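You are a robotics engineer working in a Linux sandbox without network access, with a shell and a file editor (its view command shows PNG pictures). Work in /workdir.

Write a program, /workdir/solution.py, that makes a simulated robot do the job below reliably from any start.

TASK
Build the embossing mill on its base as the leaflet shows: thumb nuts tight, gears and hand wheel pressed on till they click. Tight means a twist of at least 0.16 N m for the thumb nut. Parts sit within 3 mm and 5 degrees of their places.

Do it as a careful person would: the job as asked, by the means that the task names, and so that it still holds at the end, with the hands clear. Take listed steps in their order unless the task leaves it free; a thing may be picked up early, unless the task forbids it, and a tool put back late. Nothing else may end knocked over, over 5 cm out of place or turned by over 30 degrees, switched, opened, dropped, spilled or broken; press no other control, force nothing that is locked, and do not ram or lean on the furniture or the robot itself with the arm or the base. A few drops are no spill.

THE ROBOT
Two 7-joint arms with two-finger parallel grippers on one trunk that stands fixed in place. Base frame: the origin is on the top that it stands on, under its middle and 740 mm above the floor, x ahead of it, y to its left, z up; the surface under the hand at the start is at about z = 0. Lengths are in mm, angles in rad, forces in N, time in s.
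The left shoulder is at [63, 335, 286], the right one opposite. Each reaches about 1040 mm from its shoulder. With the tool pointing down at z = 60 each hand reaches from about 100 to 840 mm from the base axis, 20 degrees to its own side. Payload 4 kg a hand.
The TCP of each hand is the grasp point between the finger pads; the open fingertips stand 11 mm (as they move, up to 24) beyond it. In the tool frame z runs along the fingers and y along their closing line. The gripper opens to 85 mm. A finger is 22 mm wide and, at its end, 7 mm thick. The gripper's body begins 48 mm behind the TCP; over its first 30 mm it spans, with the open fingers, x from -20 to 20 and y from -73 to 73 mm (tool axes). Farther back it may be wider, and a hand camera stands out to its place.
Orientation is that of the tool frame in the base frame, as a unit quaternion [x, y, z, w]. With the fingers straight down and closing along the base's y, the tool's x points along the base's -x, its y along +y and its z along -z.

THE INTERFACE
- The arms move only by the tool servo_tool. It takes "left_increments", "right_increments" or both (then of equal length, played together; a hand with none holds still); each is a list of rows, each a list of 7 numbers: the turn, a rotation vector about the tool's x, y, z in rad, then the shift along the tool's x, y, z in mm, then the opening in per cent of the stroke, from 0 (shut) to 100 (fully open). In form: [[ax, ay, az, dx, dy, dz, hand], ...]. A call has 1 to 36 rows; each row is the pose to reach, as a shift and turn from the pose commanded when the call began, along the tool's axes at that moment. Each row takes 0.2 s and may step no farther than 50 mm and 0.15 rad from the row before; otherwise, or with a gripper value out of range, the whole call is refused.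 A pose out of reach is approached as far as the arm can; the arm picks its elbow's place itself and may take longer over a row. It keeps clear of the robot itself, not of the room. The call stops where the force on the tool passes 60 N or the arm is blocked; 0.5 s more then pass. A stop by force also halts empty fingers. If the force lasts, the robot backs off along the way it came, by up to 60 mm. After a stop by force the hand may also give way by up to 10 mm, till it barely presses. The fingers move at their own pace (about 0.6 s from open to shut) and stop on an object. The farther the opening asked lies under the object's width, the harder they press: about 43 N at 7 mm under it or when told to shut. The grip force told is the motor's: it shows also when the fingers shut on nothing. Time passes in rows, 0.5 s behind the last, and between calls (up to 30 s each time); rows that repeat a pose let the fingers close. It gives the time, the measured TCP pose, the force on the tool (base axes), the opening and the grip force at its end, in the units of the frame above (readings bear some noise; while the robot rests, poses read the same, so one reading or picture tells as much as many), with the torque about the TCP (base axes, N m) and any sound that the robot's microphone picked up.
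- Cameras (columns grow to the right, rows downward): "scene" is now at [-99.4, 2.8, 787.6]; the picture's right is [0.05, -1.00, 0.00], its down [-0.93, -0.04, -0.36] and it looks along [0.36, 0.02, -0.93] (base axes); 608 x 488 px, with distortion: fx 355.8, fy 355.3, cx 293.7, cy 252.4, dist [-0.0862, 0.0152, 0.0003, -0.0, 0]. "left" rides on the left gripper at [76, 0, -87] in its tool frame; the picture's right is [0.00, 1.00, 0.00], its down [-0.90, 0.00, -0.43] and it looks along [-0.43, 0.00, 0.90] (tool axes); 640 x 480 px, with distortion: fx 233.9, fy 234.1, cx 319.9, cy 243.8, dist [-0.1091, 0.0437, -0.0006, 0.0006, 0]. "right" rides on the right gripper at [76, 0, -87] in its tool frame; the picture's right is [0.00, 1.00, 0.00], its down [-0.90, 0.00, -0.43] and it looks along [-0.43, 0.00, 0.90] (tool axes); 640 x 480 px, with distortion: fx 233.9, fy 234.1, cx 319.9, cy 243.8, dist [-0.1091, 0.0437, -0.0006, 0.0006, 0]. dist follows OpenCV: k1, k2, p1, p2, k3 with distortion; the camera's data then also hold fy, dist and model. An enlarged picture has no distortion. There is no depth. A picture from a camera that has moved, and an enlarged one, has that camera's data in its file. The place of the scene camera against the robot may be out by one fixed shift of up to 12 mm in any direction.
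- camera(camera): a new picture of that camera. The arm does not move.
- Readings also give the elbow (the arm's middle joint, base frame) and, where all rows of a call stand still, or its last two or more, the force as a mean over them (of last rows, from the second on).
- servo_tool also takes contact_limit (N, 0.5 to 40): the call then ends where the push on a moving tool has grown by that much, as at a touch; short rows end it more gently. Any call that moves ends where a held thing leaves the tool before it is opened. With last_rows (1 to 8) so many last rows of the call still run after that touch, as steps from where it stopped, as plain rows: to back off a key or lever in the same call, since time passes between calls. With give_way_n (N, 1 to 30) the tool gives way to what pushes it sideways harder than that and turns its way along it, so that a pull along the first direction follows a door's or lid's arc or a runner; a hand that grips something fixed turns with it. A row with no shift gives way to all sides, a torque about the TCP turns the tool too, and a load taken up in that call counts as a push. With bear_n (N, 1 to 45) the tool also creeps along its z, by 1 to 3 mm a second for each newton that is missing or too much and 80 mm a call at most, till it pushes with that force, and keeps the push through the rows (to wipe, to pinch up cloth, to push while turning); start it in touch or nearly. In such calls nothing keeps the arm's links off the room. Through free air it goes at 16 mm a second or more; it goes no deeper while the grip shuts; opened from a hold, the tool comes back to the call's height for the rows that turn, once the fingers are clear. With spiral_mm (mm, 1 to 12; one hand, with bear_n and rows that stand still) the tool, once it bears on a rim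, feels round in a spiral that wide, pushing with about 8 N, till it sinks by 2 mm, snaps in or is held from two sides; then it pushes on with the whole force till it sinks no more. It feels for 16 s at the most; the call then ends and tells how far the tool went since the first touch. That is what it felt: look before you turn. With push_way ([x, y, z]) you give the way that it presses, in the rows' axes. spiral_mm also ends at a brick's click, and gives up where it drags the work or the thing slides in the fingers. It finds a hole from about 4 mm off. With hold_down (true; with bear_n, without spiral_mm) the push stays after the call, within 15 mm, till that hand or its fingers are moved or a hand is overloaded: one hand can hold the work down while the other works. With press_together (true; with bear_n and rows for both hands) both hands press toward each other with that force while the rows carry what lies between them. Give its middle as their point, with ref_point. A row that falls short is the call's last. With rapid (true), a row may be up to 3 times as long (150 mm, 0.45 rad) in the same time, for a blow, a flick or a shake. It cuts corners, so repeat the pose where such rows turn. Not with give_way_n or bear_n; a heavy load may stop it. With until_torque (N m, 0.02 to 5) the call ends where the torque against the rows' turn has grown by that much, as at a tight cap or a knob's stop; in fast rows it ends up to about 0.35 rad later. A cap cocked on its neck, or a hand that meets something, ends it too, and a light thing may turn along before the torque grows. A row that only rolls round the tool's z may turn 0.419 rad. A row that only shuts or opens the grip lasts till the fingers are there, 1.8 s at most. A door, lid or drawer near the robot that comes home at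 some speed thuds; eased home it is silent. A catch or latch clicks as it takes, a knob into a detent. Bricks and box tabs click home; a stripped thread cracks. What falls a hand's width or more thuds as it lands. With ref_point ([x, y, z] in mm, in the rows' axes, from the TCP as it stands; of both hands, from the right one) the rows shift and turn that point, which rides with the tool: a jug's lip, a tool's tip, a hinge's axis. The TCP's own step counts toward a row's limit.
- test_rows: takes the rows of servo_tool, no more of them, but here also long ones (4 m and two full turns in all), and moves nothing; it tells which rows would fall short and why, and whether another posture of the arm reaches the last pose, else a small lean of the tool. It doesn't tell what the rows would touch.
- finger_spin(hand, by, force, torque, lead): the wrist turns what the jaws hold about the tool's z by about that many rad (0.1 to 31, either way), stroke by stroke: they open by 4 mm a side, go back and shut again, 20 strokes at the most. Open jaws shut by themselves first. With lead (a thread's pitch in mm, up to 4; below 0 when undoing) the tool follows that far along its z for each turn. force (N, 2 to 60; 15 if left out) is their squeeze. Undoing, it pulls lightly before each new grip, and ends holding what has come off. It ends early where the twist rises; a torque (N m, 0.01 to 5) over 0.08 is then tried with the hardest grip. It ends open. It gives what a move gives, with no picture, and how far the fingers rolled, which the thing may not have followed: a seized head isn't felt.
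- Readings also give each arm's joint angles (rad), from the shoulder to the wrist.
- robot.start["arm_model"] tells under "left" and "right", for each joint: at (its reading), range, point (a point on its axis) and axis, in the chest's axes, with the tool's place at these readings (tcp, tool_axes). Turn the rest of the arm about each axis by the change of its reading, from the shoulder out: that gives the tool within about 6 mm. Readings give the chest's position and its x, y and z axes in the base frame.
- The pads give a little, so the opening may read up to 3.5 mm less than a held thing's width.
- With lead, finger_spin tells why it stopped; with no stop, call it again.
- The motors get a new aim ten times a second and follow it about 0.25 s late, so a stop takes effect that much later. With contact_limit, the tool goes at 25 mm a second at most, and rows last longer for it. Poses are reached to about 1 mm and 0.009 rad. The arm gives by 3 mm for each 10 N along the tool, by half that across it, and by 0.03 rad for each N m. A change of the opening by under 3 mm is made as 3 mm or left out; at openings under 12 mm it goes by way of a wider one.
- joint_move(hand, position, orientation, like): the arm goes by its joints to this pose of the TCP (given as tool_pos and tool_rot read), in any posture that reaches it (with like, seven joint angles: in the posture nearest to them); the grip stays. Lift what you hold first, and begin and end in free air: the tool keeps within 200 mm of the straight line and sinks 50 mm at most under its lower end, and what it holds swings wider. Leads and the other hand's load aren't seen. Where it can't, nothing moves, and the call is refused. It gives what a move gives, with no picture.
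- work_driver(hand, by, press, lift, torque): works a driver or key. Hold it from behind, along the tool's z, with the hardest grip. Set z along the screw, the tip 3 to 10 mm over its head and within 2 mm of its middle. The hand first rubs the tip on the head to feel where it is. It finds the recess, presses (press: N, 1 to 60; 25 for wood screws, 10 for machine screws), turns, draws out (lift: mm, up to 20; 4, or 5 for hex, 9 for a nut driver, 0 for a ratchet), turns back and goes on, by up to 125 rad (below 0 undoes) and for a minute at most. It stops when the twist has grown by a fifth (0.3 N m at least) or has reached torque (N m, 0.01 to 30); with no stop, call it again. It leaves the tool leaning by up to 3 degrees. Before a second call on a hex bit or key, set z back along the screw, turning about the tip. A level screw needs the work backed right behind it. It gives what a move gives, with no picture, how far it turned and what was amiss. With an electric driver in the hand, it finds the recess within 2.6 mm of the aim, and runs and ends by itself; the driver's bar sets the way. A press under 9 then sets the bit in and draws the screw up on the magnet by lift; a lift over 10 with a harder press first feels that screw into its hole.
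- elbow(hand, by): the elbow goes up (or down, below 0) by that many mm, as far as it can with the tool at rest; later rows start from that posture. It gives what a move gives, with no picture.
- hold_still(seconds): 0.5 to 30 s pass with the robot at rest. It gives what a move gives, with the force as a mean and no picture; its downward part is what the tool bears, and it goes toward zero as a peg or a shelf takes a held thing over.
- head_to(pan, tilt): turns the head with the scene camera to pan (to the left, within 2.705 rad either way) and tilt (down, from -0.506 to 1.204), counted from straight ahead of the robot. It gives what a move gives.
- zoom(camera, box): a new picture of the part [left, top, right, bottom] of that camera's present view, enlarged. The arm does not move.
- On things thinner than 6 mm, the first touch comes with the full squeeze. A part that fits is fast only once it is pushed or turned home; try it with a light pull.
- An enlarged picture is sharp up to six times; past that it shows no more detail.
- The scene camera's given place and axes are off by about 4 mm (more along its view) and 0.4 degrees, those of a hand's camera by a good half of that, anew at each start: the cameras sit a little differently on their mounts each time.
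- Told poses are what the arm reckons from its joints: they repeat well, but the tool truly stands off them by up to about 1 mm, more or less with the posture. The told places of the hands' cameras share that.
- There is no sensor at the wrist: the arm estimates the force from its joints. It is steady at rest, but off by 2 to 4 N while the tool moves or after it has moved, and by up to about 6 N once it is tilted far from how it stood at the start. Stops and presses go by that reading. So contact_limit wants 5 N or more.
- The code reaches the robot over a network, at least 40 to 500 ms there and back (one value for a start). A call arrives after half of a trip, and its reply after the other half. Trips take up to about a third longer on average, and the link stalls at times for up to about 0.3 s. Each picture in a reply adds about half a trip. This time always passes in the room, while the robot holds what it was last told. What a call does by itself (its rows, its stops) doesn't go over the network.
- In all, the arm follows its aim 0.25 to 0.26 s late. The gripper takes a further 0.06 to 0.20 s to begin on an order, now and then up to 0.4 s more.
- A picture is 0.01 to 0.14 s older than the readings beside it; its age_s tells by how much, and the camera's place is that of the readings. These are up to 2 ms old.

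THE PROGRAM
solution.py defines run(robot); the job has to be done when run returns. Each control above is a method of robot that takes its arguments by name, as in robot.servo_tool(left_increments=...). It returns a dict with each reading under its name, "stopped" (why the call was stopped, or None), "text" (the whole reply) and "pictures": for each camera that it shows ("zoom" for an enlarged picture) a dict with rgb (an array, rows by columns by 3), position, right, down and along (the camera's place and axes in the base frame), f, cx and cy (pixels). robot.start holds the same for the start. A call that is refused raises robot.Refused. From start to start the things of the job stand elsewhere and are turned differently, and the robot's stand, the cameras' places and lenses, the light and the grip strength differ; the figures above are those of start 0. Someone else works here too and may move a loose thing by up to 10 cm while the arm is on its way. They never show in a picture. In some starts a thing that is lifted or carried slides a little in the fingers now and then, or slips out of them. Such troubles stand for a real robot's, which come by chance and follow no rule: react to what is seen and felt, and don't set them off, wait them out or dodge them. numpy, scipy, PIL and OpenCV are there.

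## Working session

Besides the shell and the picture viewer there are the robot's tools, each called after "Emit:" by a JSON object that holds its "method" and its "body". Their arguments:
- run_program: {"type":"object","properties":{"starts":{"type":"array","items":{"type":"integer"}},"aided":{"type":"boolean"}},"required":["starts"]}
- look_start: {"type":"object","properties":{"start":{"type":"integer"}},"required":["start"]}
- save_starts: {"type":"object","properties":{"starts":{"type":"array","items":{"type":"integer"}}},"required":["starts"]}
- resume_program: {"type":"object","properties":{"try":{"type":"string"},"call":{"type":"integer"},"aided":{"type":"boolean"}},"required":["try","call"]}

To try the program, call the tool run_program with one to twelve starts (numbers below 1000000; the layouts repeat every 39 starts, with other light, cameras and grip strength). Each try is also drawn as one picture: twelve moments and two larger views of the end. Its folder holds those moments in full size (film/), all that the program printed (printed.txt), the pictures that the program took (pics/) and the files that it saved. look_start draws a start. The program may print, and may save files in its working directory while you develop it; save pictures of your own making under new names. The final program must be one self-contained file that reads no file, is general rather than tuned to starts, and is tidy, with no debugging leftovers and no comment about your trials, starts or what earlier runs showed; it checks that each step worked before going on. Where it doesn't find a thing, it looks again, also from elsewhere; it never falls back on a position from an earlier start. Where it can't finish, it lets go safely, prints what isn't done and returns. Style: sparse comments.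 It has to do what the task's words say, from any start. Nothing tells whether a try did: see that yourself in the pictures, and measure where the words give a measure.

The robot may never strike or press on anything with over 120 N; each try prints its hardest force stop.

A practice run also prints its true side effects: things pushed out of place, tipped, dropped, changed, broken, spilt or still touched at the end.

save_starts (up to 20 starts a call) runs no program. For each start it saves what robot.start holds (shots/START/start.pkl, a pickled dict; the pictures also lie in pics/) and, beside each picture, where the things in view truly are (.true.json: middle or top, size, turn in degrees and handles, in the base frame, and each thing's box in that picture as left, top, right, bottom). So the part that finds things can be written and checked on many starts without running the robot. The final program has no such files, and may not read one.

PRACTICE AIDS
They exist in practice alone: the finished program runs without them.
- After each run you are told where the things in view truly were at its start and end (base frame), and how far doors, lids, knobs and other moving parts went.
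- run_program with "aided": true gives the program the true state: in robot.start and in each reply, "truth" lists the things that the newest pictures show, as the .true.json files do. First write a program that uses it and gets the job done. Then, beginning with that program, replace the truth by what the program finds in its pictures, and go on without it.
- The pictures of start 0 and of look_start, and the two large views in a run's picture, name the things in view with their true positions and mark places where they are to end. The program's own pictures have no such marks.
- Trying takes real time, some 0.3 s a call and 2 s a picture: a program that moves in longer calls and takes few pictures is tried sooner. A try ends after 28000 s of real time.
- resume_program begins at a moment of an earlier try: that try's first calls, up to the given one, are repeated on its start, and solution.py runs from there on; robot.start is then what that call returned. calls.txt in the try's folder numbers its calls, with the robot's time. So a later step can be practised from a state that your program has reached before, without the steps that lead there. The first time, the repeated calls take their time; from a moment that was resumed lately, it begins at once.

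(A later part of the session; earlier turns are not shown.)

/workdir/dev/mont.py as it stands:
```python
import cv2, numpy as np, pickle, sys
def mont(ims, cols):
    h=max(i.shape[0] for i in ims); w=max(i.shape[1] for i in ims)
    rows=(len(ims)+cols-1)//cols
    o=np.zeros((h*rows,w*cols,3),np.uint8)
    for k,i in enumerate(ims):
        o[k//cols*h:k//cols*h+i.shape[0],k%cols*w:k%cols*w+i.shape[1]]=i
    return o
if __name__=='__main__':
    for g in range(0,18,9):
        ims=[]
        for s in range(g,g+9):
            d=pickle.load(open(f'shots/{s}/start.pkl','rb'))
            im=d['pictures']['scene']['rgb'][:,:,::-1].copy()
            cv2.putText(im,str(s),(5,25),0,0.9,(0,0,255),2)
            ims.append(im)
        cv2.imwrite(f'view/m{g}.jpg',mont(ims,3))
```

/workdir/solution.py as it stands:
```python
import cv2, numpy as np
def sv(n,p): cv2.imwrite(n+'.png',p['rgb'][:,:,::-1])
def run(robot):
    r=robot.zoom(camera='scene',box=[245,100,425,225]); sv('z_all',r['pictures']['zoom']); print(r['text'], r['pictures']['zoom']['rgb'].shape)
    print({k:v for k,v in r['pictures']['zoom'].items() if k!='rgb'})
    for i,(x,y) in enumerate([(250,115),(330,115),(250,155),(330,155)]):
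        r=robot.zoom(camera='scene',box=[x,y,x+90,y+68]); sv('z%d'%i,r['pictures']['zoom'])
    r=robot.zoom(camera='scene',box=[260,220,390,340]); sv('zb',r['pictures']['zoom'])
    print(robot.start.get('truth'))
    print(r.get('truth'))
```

View /workdir/view/a.png

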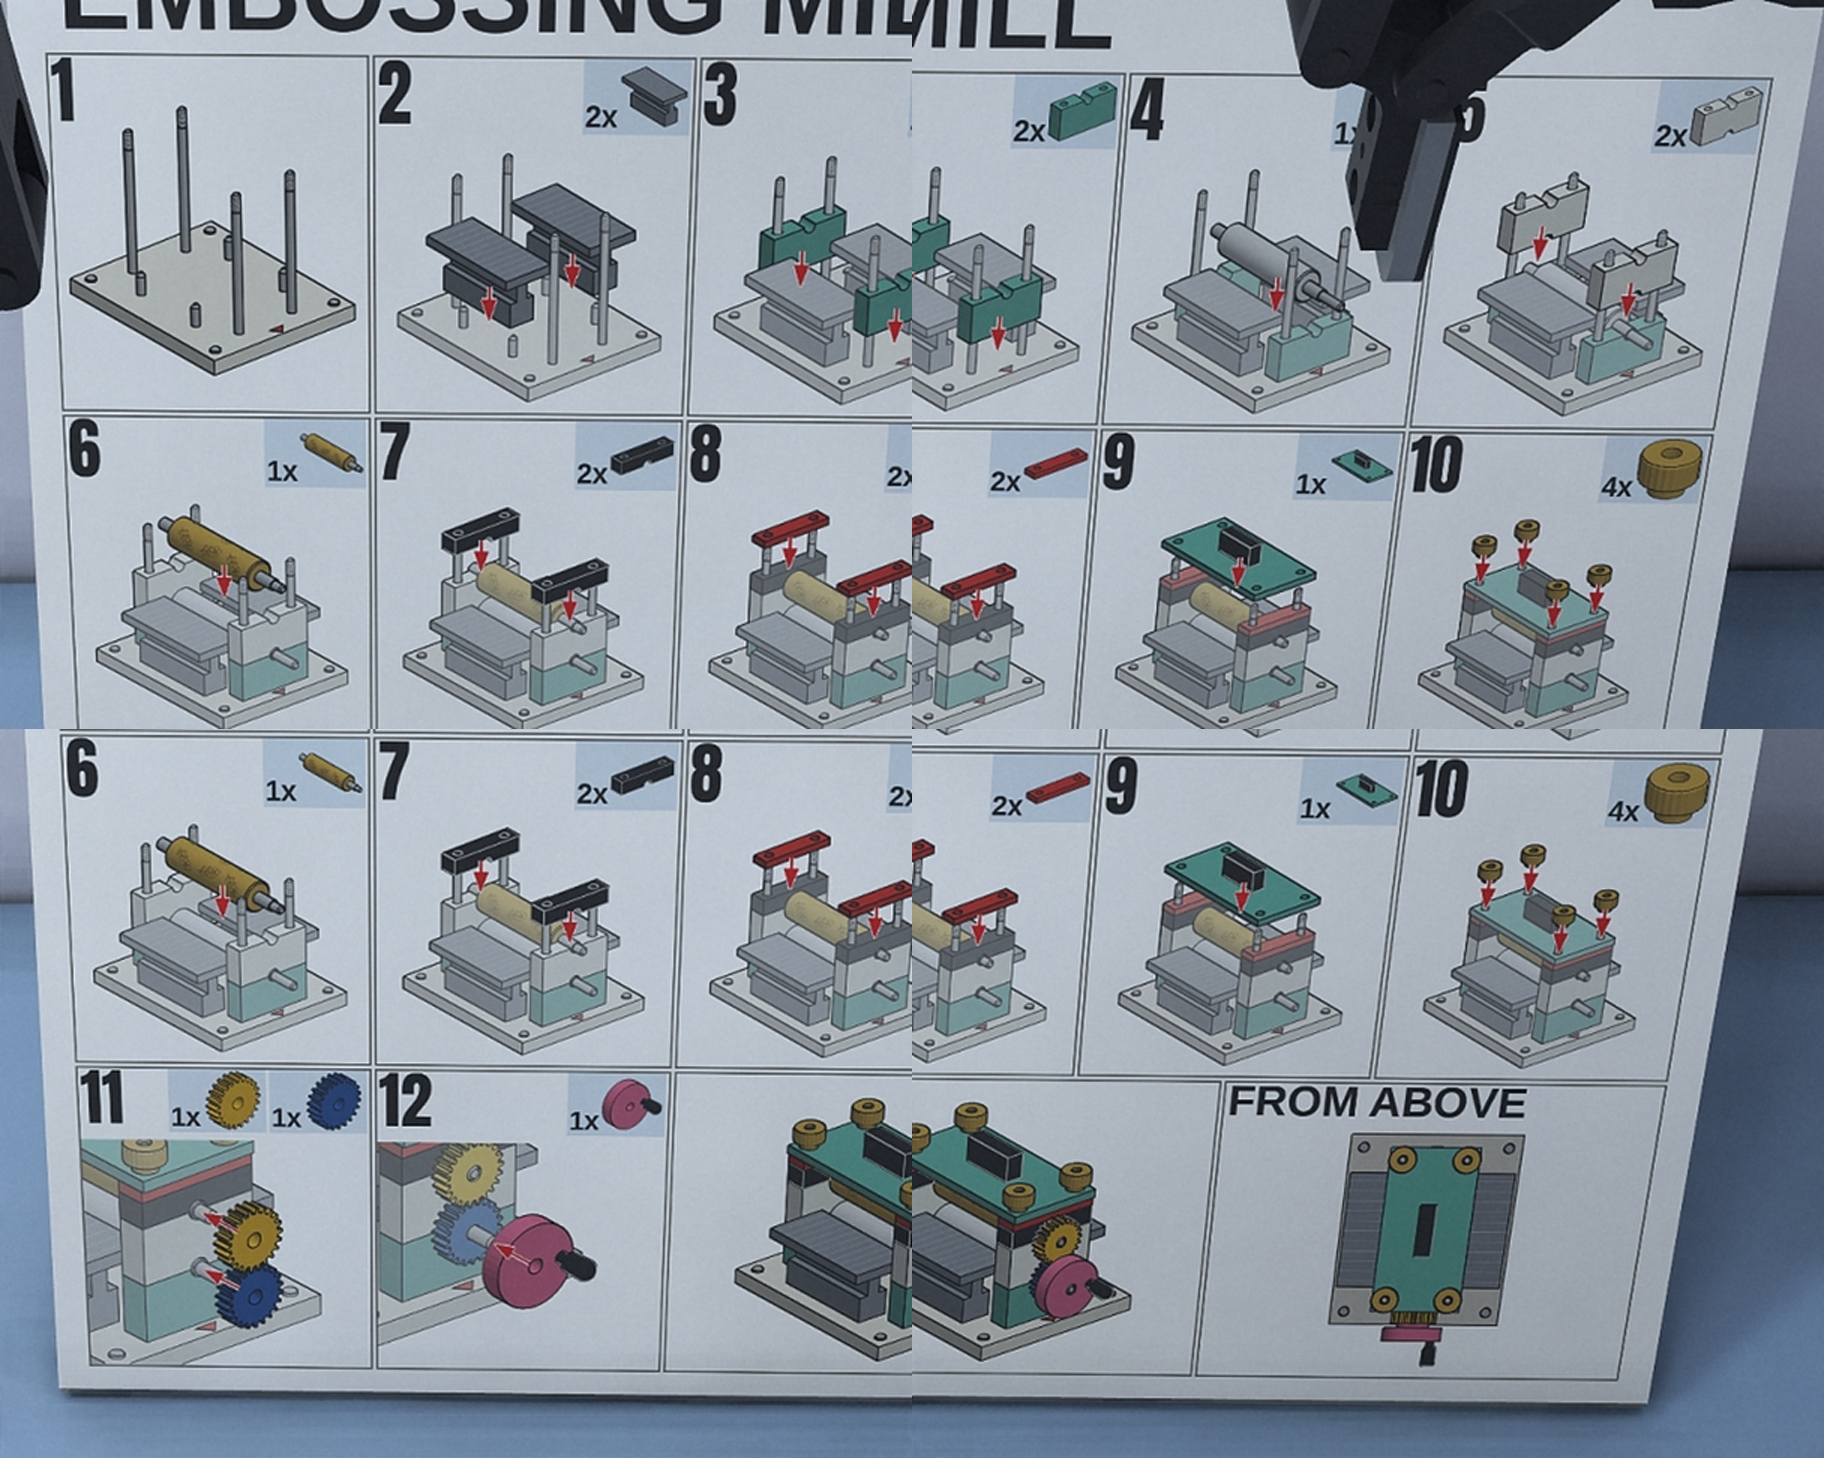

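View /workdir/runs/004_start5/zb.png

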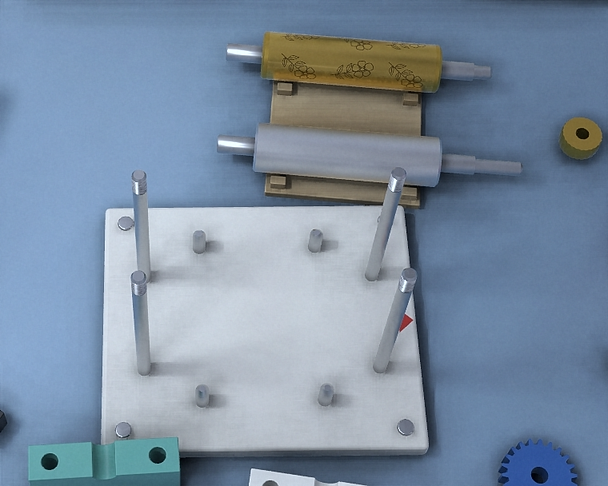

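```bash
cd /workdir; cat > dev/lay.py <<'E'
import json, numpy as np, cv2, pickle
import sys; sys.path.insert(0,'dev')
from mont import mont
def proj(p,P):
    d=P-p['position']; z=d@p['along']; x=d@p['right']/z; y=d@p['down']/z
    if 'dist' in p:
        k1,k2,p1,p2,k3=p['dist']; r2=x*x+y*y; s=1+k1*r2+k2*r2*r2
        x,y=x*s+2*p1*x*y+p2*(r2+2*x*x), y*s+p1*(r2+2*y*y)+2*p2*x*y
    return np.stack([p['f']*x+p['cx'],p.get('fy',p['f'])*y+p['cy']],-1)
def top(p,z=0,s=2.5,x0=850,y0=850,n=(440,680)):
    X,Y=np.meshgrid(x0-s*np.arange(n[0]),y0-s*np.arange(n[1]),indexing='ij')
    uv=proj(p,np.stack([X,Y,np.full_like(X,z)],-1).astype(float)).astype(np.float32)
    return cv2.remap(p['rgb'][:,:,::-1].copy(),uv[...,0],uv[...,1],cv2.INTER_LINEAR)
if __name__=='__main__':
    ims=[]
    for s in range(39):
        d=pickle.load(open(f'shots/{s}/start.pkl','rb'))
        im=top(d['pictures']['scene'],s=3.5,n=(320,480))
        cv2.putText(im,str(s),(5,25),0,0.9,(0,0,255),2); ims.append(im)
        t=json.load(open(f'shots/{s}/pics/000_scene.true.json'))['things']
        r=[x for x in t if x['name']=='plain roller']
        print(s,len(t),r[0]['centre'] if r else None,r[0]['yaw'] if r else None,d['left_tool_pos'],d['right_tool_pos'],d['pictures']['scene']['position'], d['arm_model']['left']['point'][0], d['chest position'] if 'chest position' in d else '')
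    cv2.imwrite('view/t0.jpg',mont(ims[:20],4)); cv2.imwrite('view/t1.jpg',mont(ims[20:],4))
    print(d.keys())
E
python3 dev/lay.py
```

```text
0 16 [387.0, -80.0, 22.0] -121.0 [367.9, 76.6, 363.4] [360.0, -286.5, 396.3] [-99.4   2.8 787.6] [60.0, 330.0, -128.3] [0.2, 0.1, 285.8]
1 16 [416.0, 124.0, 22.0] 178.0 [354.1, 292.9, 405.6] [371.8, -55.5, 346.3] [-93.   19.5 794.7] [60.0, 330.0, -128.3] [-0.0, 0.3, 285.9]
2 16 [415.0, -223.0, 22.0] -166.0 [540.7, 50.1, 349.7] [348.7, -299.3, 366.1] [-92.  -18.8 795.4] [60.0, 330.0, -128.3] [-0.1, -0.0, 285.8]
3 16 [433.0, -18.0, 22.0] -178.0 [400.1, 226.6, 325.6] [351.3, -133.9, 409.4] [-90.3  -4.9 794.8] [60.0, 330.0, -128.3] [0.0, -0.1, 285.9]
4 16 [425.0, 1.0, 22.0] -179.0 [321.6, 194.3, 410.6] [368.6, -73.0, 348.8] [-93.4   1.1 792.1] [60.0, 330.0, -128.3] [0.1, -0.0, 286.0]
5 16 [359.0, -114.0, 22.0] 179.0 [348.0, 144.5, 390.9] [417.0, -193.6, 377.4] [-8.540e+01 -1.000e-01  7.992e+02] [60.0, 330.0, -128.3] [-0.0, 0.2, 285.7]
6 16 [437.0, -205.0, 22.0] -175.0 [542.9, -17.5, 308.2] [368.8, -507.0, 335.8] [-92.2 -19.3 795.3] [60.0, 330.0, -128.3] [-0.1, -0.0, 285.7]
7 16 [421.0, -178.0, 22.0] -163.0 [542.1, 36.4, 307.2] [455.4, -428.4, 323.1] [-91.1 -15.9 795.5] [60.0, 330.0, -128.3] [-0.0, -0.1, 285.8]
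8 16 [426.0, 132.0, 22.0] -176.0 [367.3, 508.1, 352.2] [374.4, 36.0, 343.7] [-97.5  17.6 790.7] [60.0, 330.0, -128.3] [0.1, 0.0, 285.9]
9 16 [437.0, -104.0, 22.0] -175.0 [445.4, 114.9, 325.7] [373.1, -268.9, 337.4] [-89.8 -17.2 797. ] [60.0, 330.0, -128.3] [-0.1, 0.0, 285.7]
10 16 [415.0, 76.0, 22.0] -164.0 [422.1, 183.7, 362.5] [431.1, -159.2, 343.0] [-93.    8.7 792.9] [60.0, 330.0, -128.3] [0.1, 0.0, 285.8]
11 16 [420.0, 84.0, 22.0] 179.0 [393.6, 237.5, 344.7] [359.8, -110.7, 385.6] [-90.2  17.  796.6] [60.0, 330.0, -128.3] [-0.0, -0.1, 285.8]
12 16 [420.0, 50.0, 22.0] -175.0 [451.4, 449.0, 390.3] [375.8, -15.1, 402.7] [-94.5  26.3 795.5] [60.0, 330.0, -128.3] [0.1, 0.2, 285.7]
13 16 [383.0, 53.0, 22.0] -175.0 [423.9, 178.5, 344.3] [438.1, -140.3, 312.4] [-97.2  -1.2 789.1] [60.0, 330.0, -128.3] [0.1, -0.1, 285.9]
14 16 [418.0, 91.0, 22.0] -176.0 [518.7, 387.7, 301.9] [371.9, -58.0, 396.1] [-87.   17.1 799.6] [60.0, 330.0, -128.3] [0.1, 0.0, 285.9]
15 16 [426.0, -207.0, 22.0] -174.0 [369.1, -73.6, 348.3] [367.8, -508.2, 326.2] [-92.6 -23.3 796.1] [60.0, 330.0, -128.3] [0.1, 0.0, 285.7]
16 16 [431.0, -105.0, 22.0] 179.0 [447.6, 105.5, 310.8] [361.7, -283.5, 353.1] [-98.6 -12.7 789.1] [60.0, 330.0, -128.3] [-0.2, -0.2, 285.8]
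17 16 [432.0, 1.0, 22.0] -173.0 [359.3, 108.8, 387.0] [343.0, -154.1, 407.2] [-94.3   5.6 791.5] [60.0, 330.0, -128.3] [-0.1, -0.1, 285.8]
18 16 [420.0, -221.0, 22.0] -168.0 [453.4, -78.0, 339.7] [387.0, -498.6, 353.0] [-91.7 -20.7 796.1] [60.0, 330.0, -128.3] [0.0, -0.1, 285.8]
19 16 [369.0, -69.0, 22.0] -179.0 [536.3, 87.5, 322.0] [378.4, -262.0, 337.0] [-96.7  -1.2 789.5] [60.0, 330.0, -128.3] [-0.1, 0.1, 285.9]
20 16 [415.0, 83.0, 22.0] 179.0 [402.7, 221.2, 324.9] [369.6, -69.6, 359.7] [-80.4  19.  807.2] [60.0, 330.0, -128.3] [0.2, 0.1, 285.9]
21 16 [419.0, -201.0, 22.0] 174.0 [541.2, -49.4, 330.4] [400.6, -482.8, 390.3] [-97.7 -16.7 790.4] [60.0, 330.0, -128.3] [-0.1, -0.1, 285.9]
22 16 [415.0, -17.0, 22.0] -176.0 [254.8, 752.6, 309.1] [459.9, -4.6, 371.5] [-87.5   7.4 797.5] [60.0, 330.0, -128.3] [0.3, -0.1, 285.7]
23 16 [437.0, -5.0, 22.0] -175.0 [350.7, 137.0, 390.1] [425.1, -174.7, 306.2] [-99.3  -4.1 787.7] [60.0, 330.0, -128.3] [0.1, -0.0, 285.7]
24 16 [424.0, 94.0, 22.0] -174.0 [468.4, 416.3, 348.4] [375.2, -26.6, 344.1] [-92.5  14.5 794. ] [60.0, 330.0, -128.3] [0.1, 0.1, 285.7]
25 16 [374.0, 10.0, 22.0] -167.0 [421.1, 184.7, 337.8] [365.1, -89.7, 366.6] [-94.1  14.9 792.9] [60.0, 330.0, -128.3] [-0.1, -0.0, 285.8]
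26 16 [373.0, 49.0, 22.0] -178.0 [399.8, 368.6, 357.3] [369.2, -71.7, 333.5] [-88.9   8.6 796.3] [60.0, 330.0, -128.3] [0.0, -0.2, 285.8]
27 16 [416.0, 25.0, 22.0] -171.0 [362.4, 100.9, 398.2] [365.4, -277.8, 383.6] [-9.010e+01 -1.000e-01  7.948e+02] [60.0, 330.0, -128.3] [-0.1, 0.1, 285.9]
28 16 [435.0, 73.0, 22.0] -170.0 [442.4, 443.8, 346.1] [372.3, -54.3, 320.1] [-93.1  15.8 793.8] [60.0, 330.0, -128.3] [0.1, -0.0, 285.7]
29 16 [437.0, 96.0, 22.0] -175.0 [368.9, 274.9, 323.4] [453.1, -78.6, 308.8] [-89.9  15.6 796.5] [60.0, 330.0, -128.3] [0.0, 0.0, 285.9]
30 16 [430.0, -201.0, 22.0] -179.0 [459.3, -13.3, 371.6] [414.8, -470.6, 356.1] [-94.3 -22.7 794.5] [60.0, 330.0, -128.3] [-0.1, -0.0, 285.9]
31 16 [406.0, -177.0, 22.0] -174.0 [540.8, 52.0, 348.5] [377.2, -262.7, 351.2] [-93.8  -3.7 791.8] [60.0, 330.0, -128.3] [-0.1, -0.2, 285.9]
32 16 [422.0, 35.0, 22.0] -159.0 [435.7, 149.8, 351.5] [462.9, -285.6, 352.5] [-93.6   0.8 791.9] [60.0, 330.0, -128.3] [-0.0, -0.0, 285.7]
33 16 [376.0, 186.0, 22.0] 176.0 [427.4, 534.5, 384.0] [374.9, 30.8, 313.8] [-92.1  19.9 795.5] [60.0, 330.0, -128.3] [0.0, 0.0, 285.8]
34 16 [411.0, -75.0, 22.0] -178.0 [426.7, 170.5, 327.2] [315.1, -205.9, 405.4] [-88.5   3.  796.3] [60.0, 330.0, -128.3] [-0.1, 0.0, 285.8]
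35 16 [421.0, -167.0, 22.0] -168.0 [458.3, 32.9, 361.5] [425.2, -339.3, 330.4] [-93.1  -7.6 792.7] [60.0, 330.0, -128.3] [-0.1, -0.0, 285.9]
36 16 [437.0, -5.0, 22.0] -175.0 [456.5, 294.8, 327.0] [365.4, -89.2, 335.7] [-94.2  -0.  791.4] [60.0, 330.0, -128.3] [-0.0, -0.0, 285.7]
37 16 [437.0, 145.0, 22.0] -175.0 [382.9, 254.5, 361.3] [437.5, -139.7, 341.1] [-92.5  19.7 795.2] [60.0, 330.0, -128.3] [-0.1, -0.1, 285.8]
38 16 [435.0, 191.0, 22.0] -175.0 [453.8, 504.6, 327.7] [375.6, 21.4, 281.8] [-92.5  23.1 796.1] [60.0, 330.0, -128.3] [0.1, 0.2, 285.8]
dict_keys(['stopped', 'text', 'time_s', 'left_tool_pos', 'left_tool_rot', 'left_wrist_force', 'left_moment', 'left_finger_gap', 'left_finger_force', 'left_joint angles', 'left_elbow', 'right_tool_pos', 'right_tool_rot', 'right_wrist_force', 'right_moment', 'right_finger_gap', 'right_finger_force', 'right_joint angles', 'right_elbow', 'chest position', 'chest axes', 'head pan, tilt', 'pictures', 'arm_model'])
```

View /workdir/view/t0.jpg

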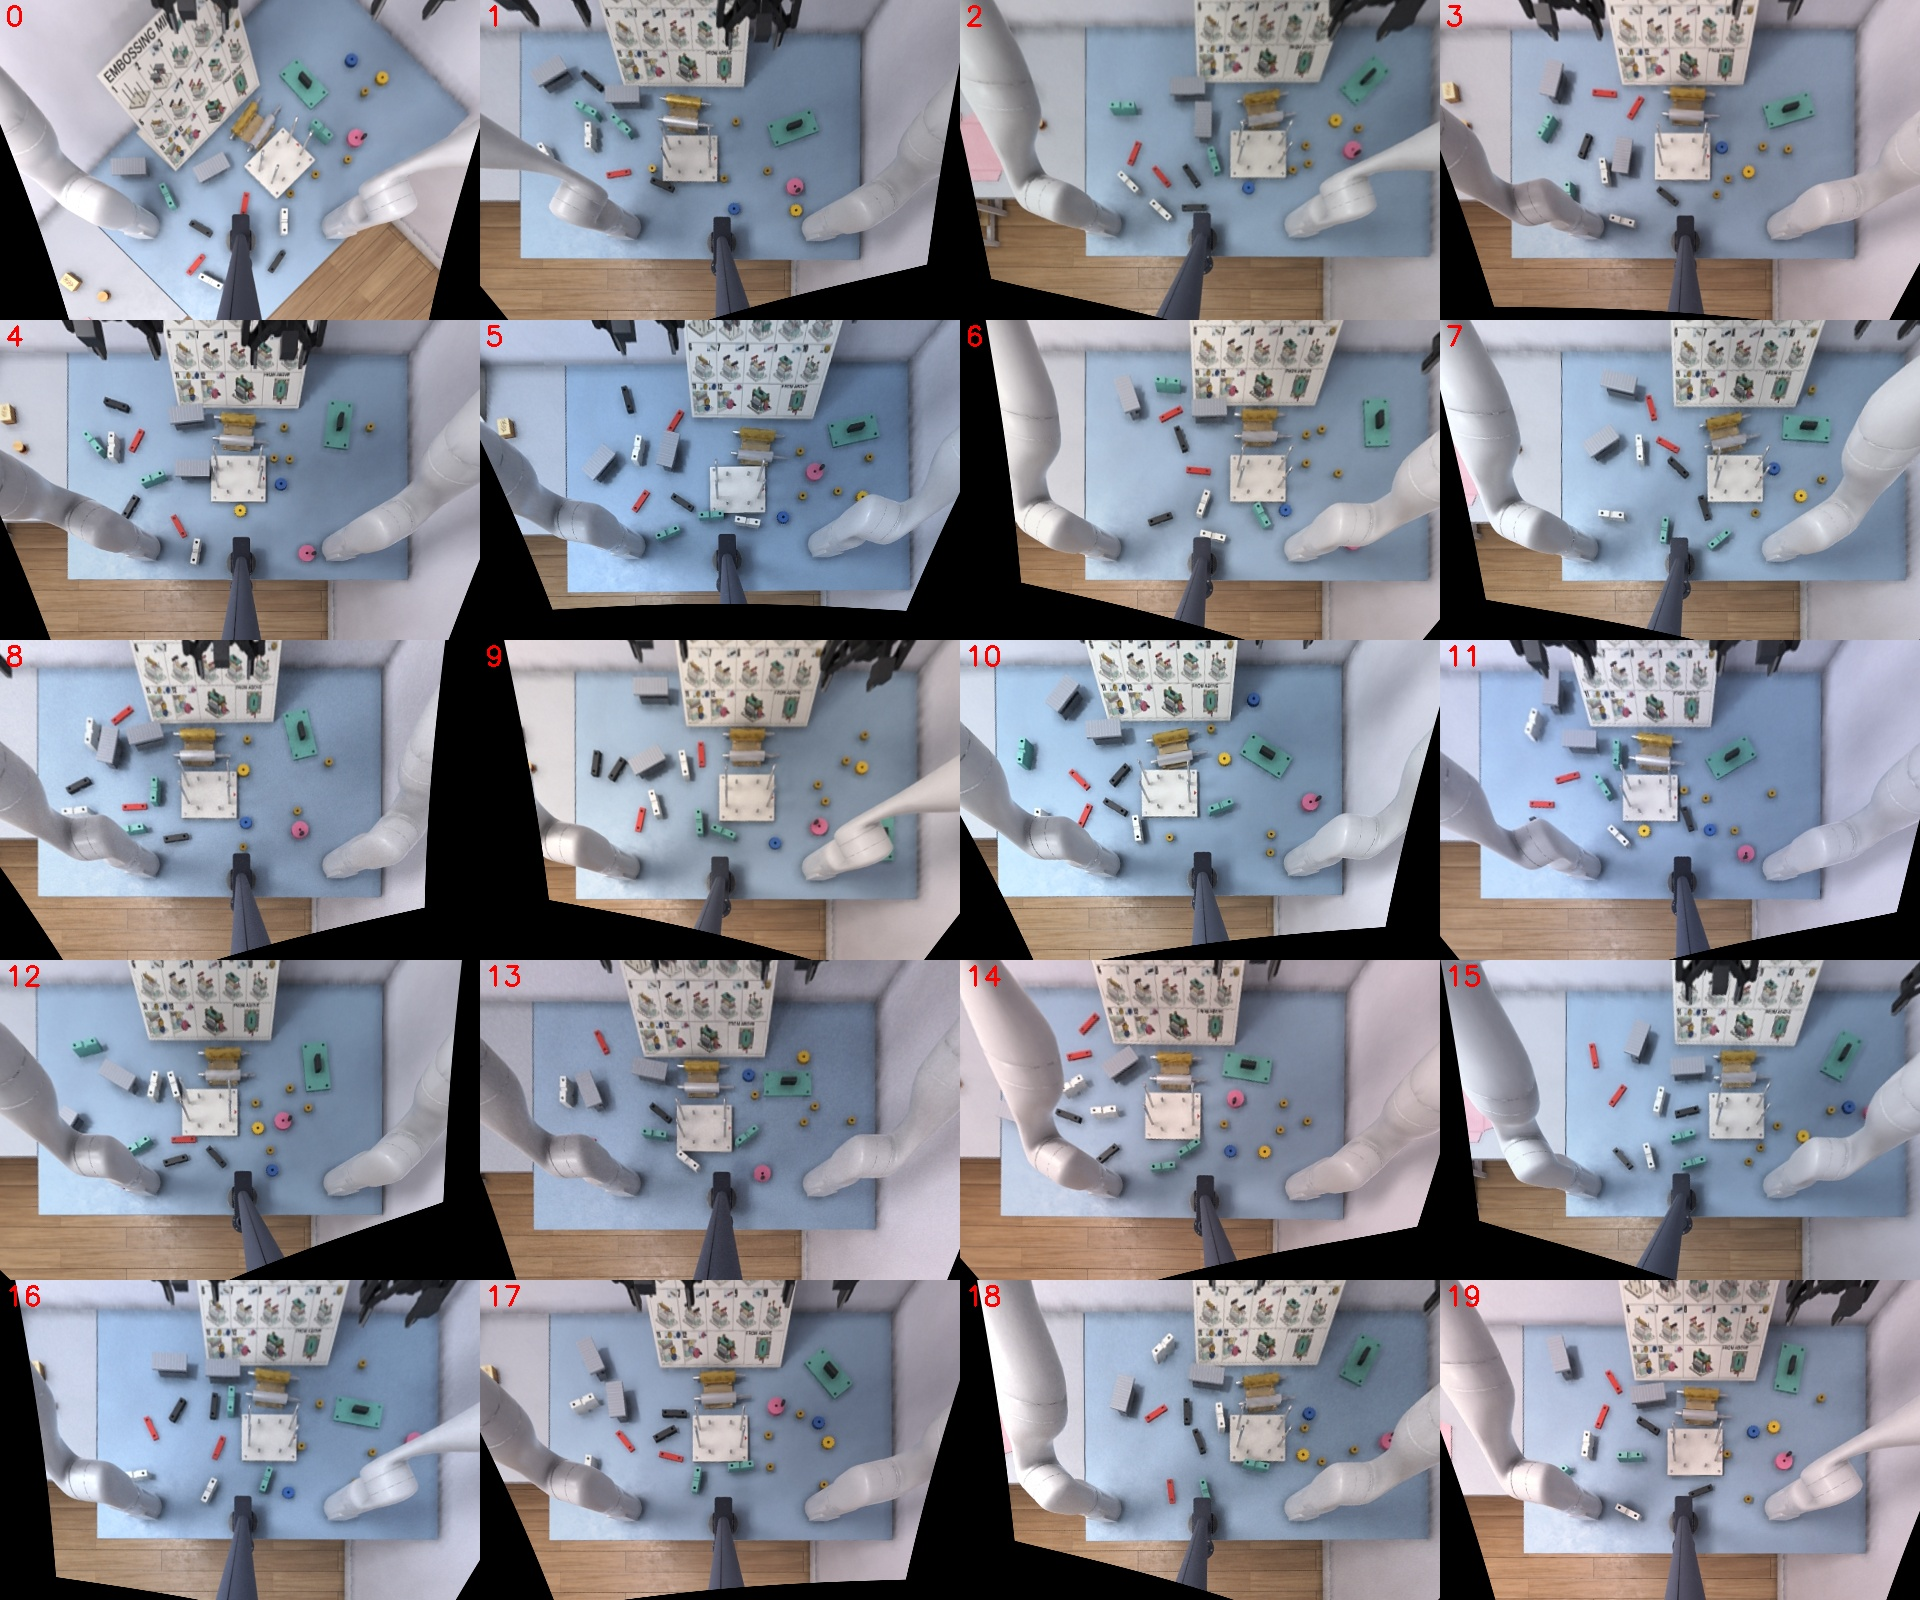

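View /workdir/view/t1.jpg

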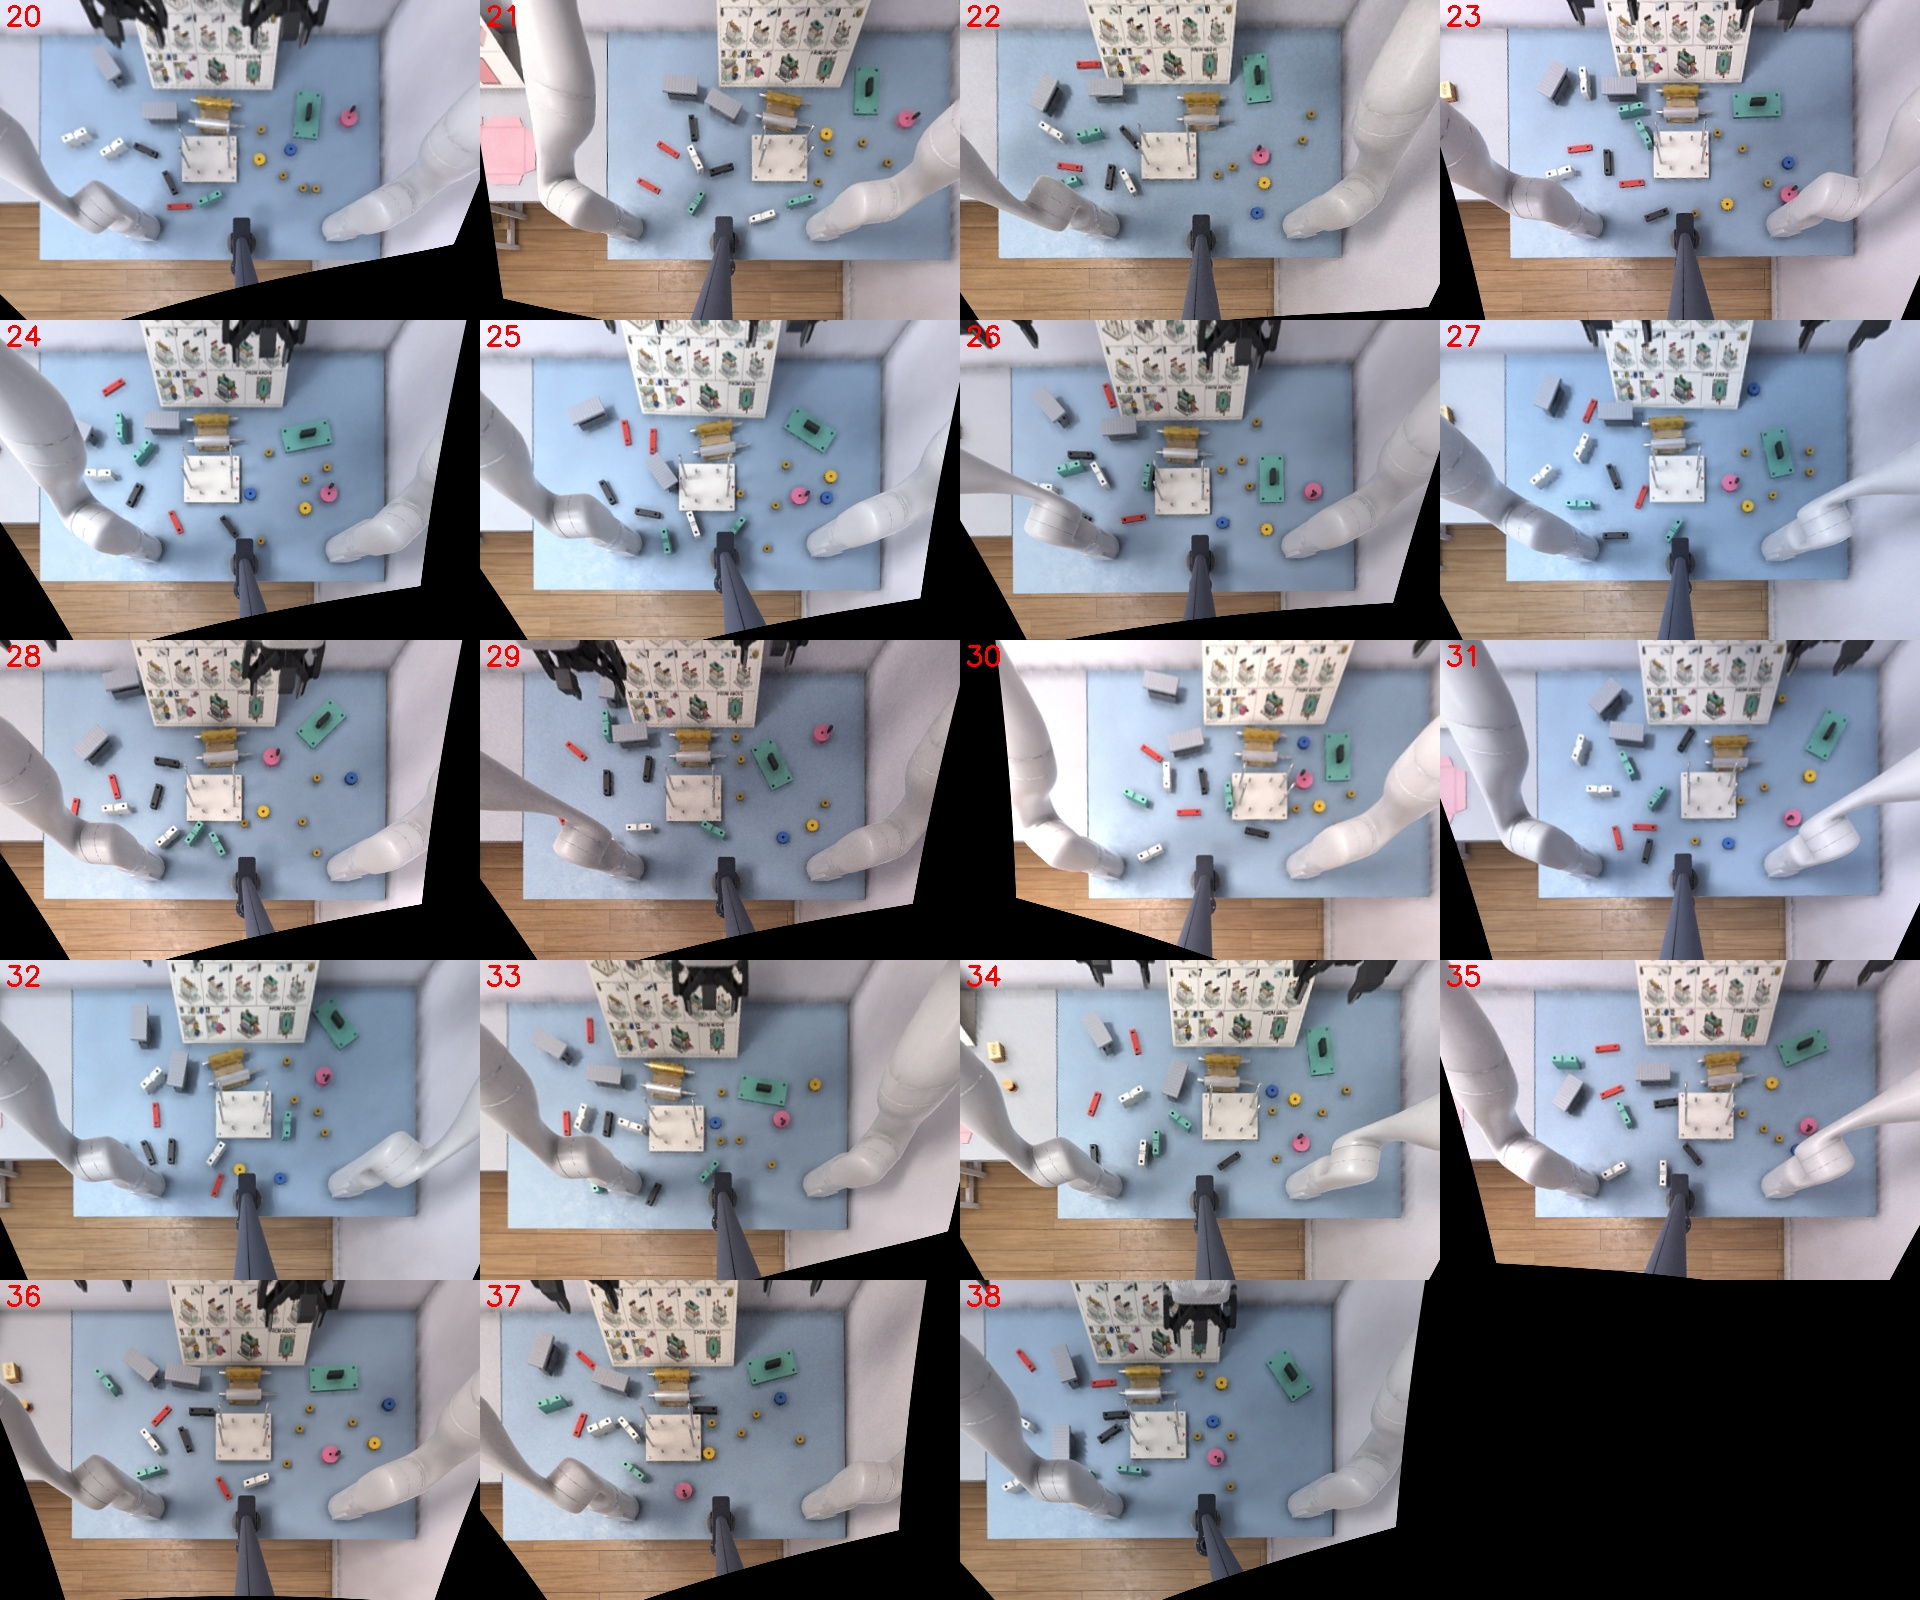

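```bash
cd /workdir; cat > dev/basic.py <<'E'
import cv2, numpy as np, time, pickle
from scipy.spatial.transform import Rotation as Rot
def sv(n,p):
    pickle.dump(p,open(n+'.pkl','wb'))
def down(yaw,tilt=0):
    return Rot.from_euler('z',yaw).as_matrix()@np.diag([-1.,1,-1])@Rot.from_euler('y',tilt).as_matrix()
class B:
    def __init__(s,robot):
        s.r=robot; s.last=dict(robot.start); s.open={h:min(100,robot.start[h+'_finger_gap']/.85) for h in('left','right')}
    def pose(s,h): return np.array(s.last[h+'_tool_pos']),Rot.from_quat(s.last[h+'_tool_rot']).as_matrix()
    def rows(s,h,p,R,op=None,step=45):
        p0,R0=s.pose(h)
        if op is not None: s.open[h]=op
        d=R0.T@(np.array(p)-p0); w=Rot.from_matrix(R0.T@R).as_rotvec()
        n=int(max(1,np.ceil(np.linalg.norm(d)/step),np.ceil(np.linalg.norm(w)/.14)))
        return [list(w*k/n)+list(d*k/n)+[s.open[h]] for k in range(1,n+1)]
    def go(s,h,p,R,op=None,step=45,hold=0,**kw):
        rows=s.rows(h,p,R,op,step); rows+=[rows[-1]]*hold
        t=time.time()
        r=s.r.servo_tool(**{h+'_increments':[[float(x) for x in q] for q in rows]},**kw); s.last.update(r)
        print('go',h,np.round(p,1),len(rows),'->',r[h+'_tool_pos'],r['stopped'],'real',round(time.time()-t,2),'t',r['time_s'],list(r.get('pictures',{})))
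        return r
    def zoom(s,cam,box,name):
        t=time.time(); r=s.r.zoom(camera=cam,box=[int(b) for b in box]); p=r['pictures']['zoom']
        if cam!='scene': p['tool']=s.pose(cam)
        sv(name,p); print('zoom',name,round(time.time()-t,2)); return p
    def cam(s,cam,name):
        t=time.time(); r=s.r.camera(camera=cam); p=r['pictures'][cam]
        if cam!='scene': p['tool']=s.pose(cam)
        sv(name,p); print('cam',name,round(time.time()-t,2)); return p
E
cat dev/basic.py > solution.py; cat >> solution.py <<'E'
def run(robot):
    b=B(robot)
    r=b.go('right',[300,-70,260],down(0)); print(r['text']); print(r.keys())
    b.cam('right','c0')
    b.zoom('right',[220,100,420,250],'z0')
    t=time.time();r=robot.hold_still(seconds=5); print(time.time()-t, r['text'])
    t=time.time();r=robot.test_rows(left_increments=[[0,0,0,200,100,300,100],[0,0,0,300,0,350,100],[0,0,0,300,-150,350,100]]); print(time.time()-t, r)
    t=time.time();r=robot.joint_move(hand='left',position=[350,300,250],orientation=list(Rot.from_matrix(down(1.0)).as_quat())); print(time.time()-t, r['text'])
    b.last.update(r)
    r=b.go('left',[350,300,200],down(1.0),op=30); print(r['text'])
    t=time.time();r=robot.head_to(pan=0,tilt=1.2); print(time.time()-t, r['text'], list(r['pictures']))
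E
```

```text
(no output)
```

Emit:
{"method": "run_program", "body": {"starts": [5]}}

```text
start 5: the program ran to its end; ended at 13 s after 8 calls; force stops 0; side effects: none; picture: runs/005_start5/film.png
truly, at the start (base frame, mm): side cheek middle [156.0, 52.0, 20.0], turned 3.0 degrees; side cheek middle [98.0, 198.0, 20.0], turned 22.0 degrees; white bearing middle [133.0, -70.0, 20.0], turned -9.0 degrees; white bearing middle [380.0, 298.0, 20.0], turned 78.0 degrees; black bearing middle [564.0, 339.0, 9.0], turned -76.0 degrees; black bearing middle [206.0, 151.0, 9.0], turned -34.0 degrees; pressure pad middle [214.0, 298.0, 4.0], turned -125.0 degrees; pressure pad middle [491.0, 175.0, 4.0], turned 58.0 degrees; feed table middle [326.0, 419.0, 28.0], turned 139.0 degrees; feed table middle [366.0, 190.0, 28.0], turned -14.0 degrees; plain roller middle [359.0, -114.0, 22.0], turned 179.0 degrees; patterned roller middle [431.0, -113.0, 22.0], turned 177.0 degrees; top bridge middle [453.0, -445.0, 16.0], turned 102.0 degrees; thumb nut middle [376.0, -255.0, 9.0], turned 78.0 degrees; thumb nut middle [223.0, -262.0, 9.0], turned 90.0 degrees; thumb nut middle [353.0, -493.0, 9.0], turned 140.0 degrees
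truly, at the end (base frame, mm): side cheek middle [156.0, 52.0, 20.0], turned 3.0 degrees; side cheek middle [98.0, 198.0, 20.0], turned 22.0 degrees; white bearing middle [133.0, -70.0, 20.0], turned -9.0 degrees; white bearing middle [380.0, 298.0, 20.0], turned 78.0 degrees; black bearing middle [564.0, 339.0, 9.0], turned -76.0 degrees; black bearing middle [206.0, 151.0, 9.0], turned -34.0 degrees; pressure pad middle [214.0, 298.0, 4.0], turned -125.0 degrees; pressure pad middle [491.0, 175.0, 4.0], turned 58.0 degrees; feed table middle [326.0, 419.0, 28.0], turned 139.0 degrees; feed table middle [366.0, 190.0, 28.0], turned -14.0 degrees; plain roller middle [359.0, -114.0, 22.0], turned 179.0 degrees; patterned roller middle [431.0, -113.0, 22.0], turned 177.0 degrees; top bridge middle [453.0, -445.0, 16.0], turned 102.0 degrees; thumb nut middle [376.0, -255.0, 9.0], turned 78.0 degrees; thumb nut middle [223.0, -262.0, 9.0], turned 90.0 degrees; thumb nut middle [353.0, -493.0, 9.0], turned 140.0 degrees
m here; it does with the tool turned by [0.367, 0.367, 0.0] rad about the base axes)', 'pictures': {}}
1.2174036502838135 time_s: 10.3
left_tool_pos: [349.9, 300.3, 250.2]
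left_tool_rot: [-0.479, 0.878, 0.001, 0.0]
left_wrist_force: [0.8, -2.7, 0.8]
left_moment: [0.36, 0.06, 0.02]
left_finger_gap: 85.1
left_finger_force: 0.0
left_joint angles: [-0.061, 0.038, -0.166, 2.018, 0.009, 1.087, 2.033]
left_elbow: [75.1, 336.0, 706.0]
right_tool_pos: [299.9, -70.3, 259.8]
right_tool_rot: [0.0, 1.0, 0.0, 0.0]
right_wrist_force: [1.7, -1.4, 0.2]
right_moment: [0.3, 0.13, 0.09]
right_finger_gap: 85.1
right_finger_force: 0.2
right_joint angles: [0.044, 0.291, -0.981, 1.819, 0.264, 1.169, 2.032]
right_elbow: [176.0, -332.9, 690.0]
chest position: [-0.0, 0.2, 285.7]
chest axes: [[1.0, 0.0, 0.0], [0.0, 1.0, 0.0], [0.0, 0.0, 1.0]]
head pan, tilt: [-0.002, 1.03]
go left [350 300 200] 2 -> [349.5, 299.5, 199.3] None real 0.58 t 11.3 []
time_s: 11.3
left_tool_pos: [349.5, 299.5, 199.3]
left_tool_rot: [-0.479, 0.878, -0.003, 0.0]
left_wrist_force: [-1.2, 0.0, 1.1]
left_moment: [0.08, -0.28, 0.13]
left_finger_gap: 25.6
left_finger_force: 0.2
left_joint angles: [-0.058, 0.112, -0.168, 2.133, 0.017, 0.897, 2.023]
left_elbow: [105.1, 338.0, 704.0]
right_tool_pos: [299.8, -70.4, 259.8]
right_tool_rot: [0.0, 1.0, 0.001, 0.0]
right_wrist_force: [1.9, -1.3, 0.2]
right_moment: [0.27, 0.15, 0.1]
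right_finger_gap: 85.1
right_finger_force: 0.0
right_joint angles: [0.044, 0.291, -0.981, 1.819, 0.264, 1.169, 2.032]
right_elbow: [176.0, -332.9, 690.0]
left joints allow a turn about the tool's z of: [1.047, -5.061]
chest position: [-0.0, 0.2, 285.7]
chest axes: [[1.0, 0.0, 0.0], [0.0, 1.0, 0.0], [0.0, 0.0, 1.0]]
head pan, tilt: [-0.002, 1.03]
0.7802975177764893 time_s: 12.6
left_tool_pos: [349.7, 299.2, 200.0]
left_tool_rot: [-0.479, 0.878, -0.004, 0.001]
left_wrist_force: [-1.2, 0.1, 0.6]
left_moment: [0.05, -0.24, 0.12]
left_finger_gap: 25.6
left_finger_force: 0.2
left_joint angles: [-0.058, 0.11, -0.168, 2.133, 0.017, 0.897, 2.023]
left_elbow: [104.0, 338.1, 704.1]
right_tool_pos: [299.8, -70.3, 259.8]
right_tool_rot: [0.0, 1.0, 0.0, 0.0]
right_wrist_force: [1.7, -1.5, 0.4]
right_moment: [0.29, 0.13, 0.1]
right_finger_gap: 85.1
right_finger_force: 0.1
right_joint angles: [0.044, 0.291, -0.981, 1.819, 0.264, 1.169, 2.032]
right_elbow: [176.0, -332.9, 690.0]
chest position: [-0.0, 0.2, 285.7]
chest axes: [[1.0, 0.0, 0.0], [0.0, 1.0, 0.0], [0.0, 0.0, 1.0]]
head pan, tilt: [-0.002, 1.199] []
```

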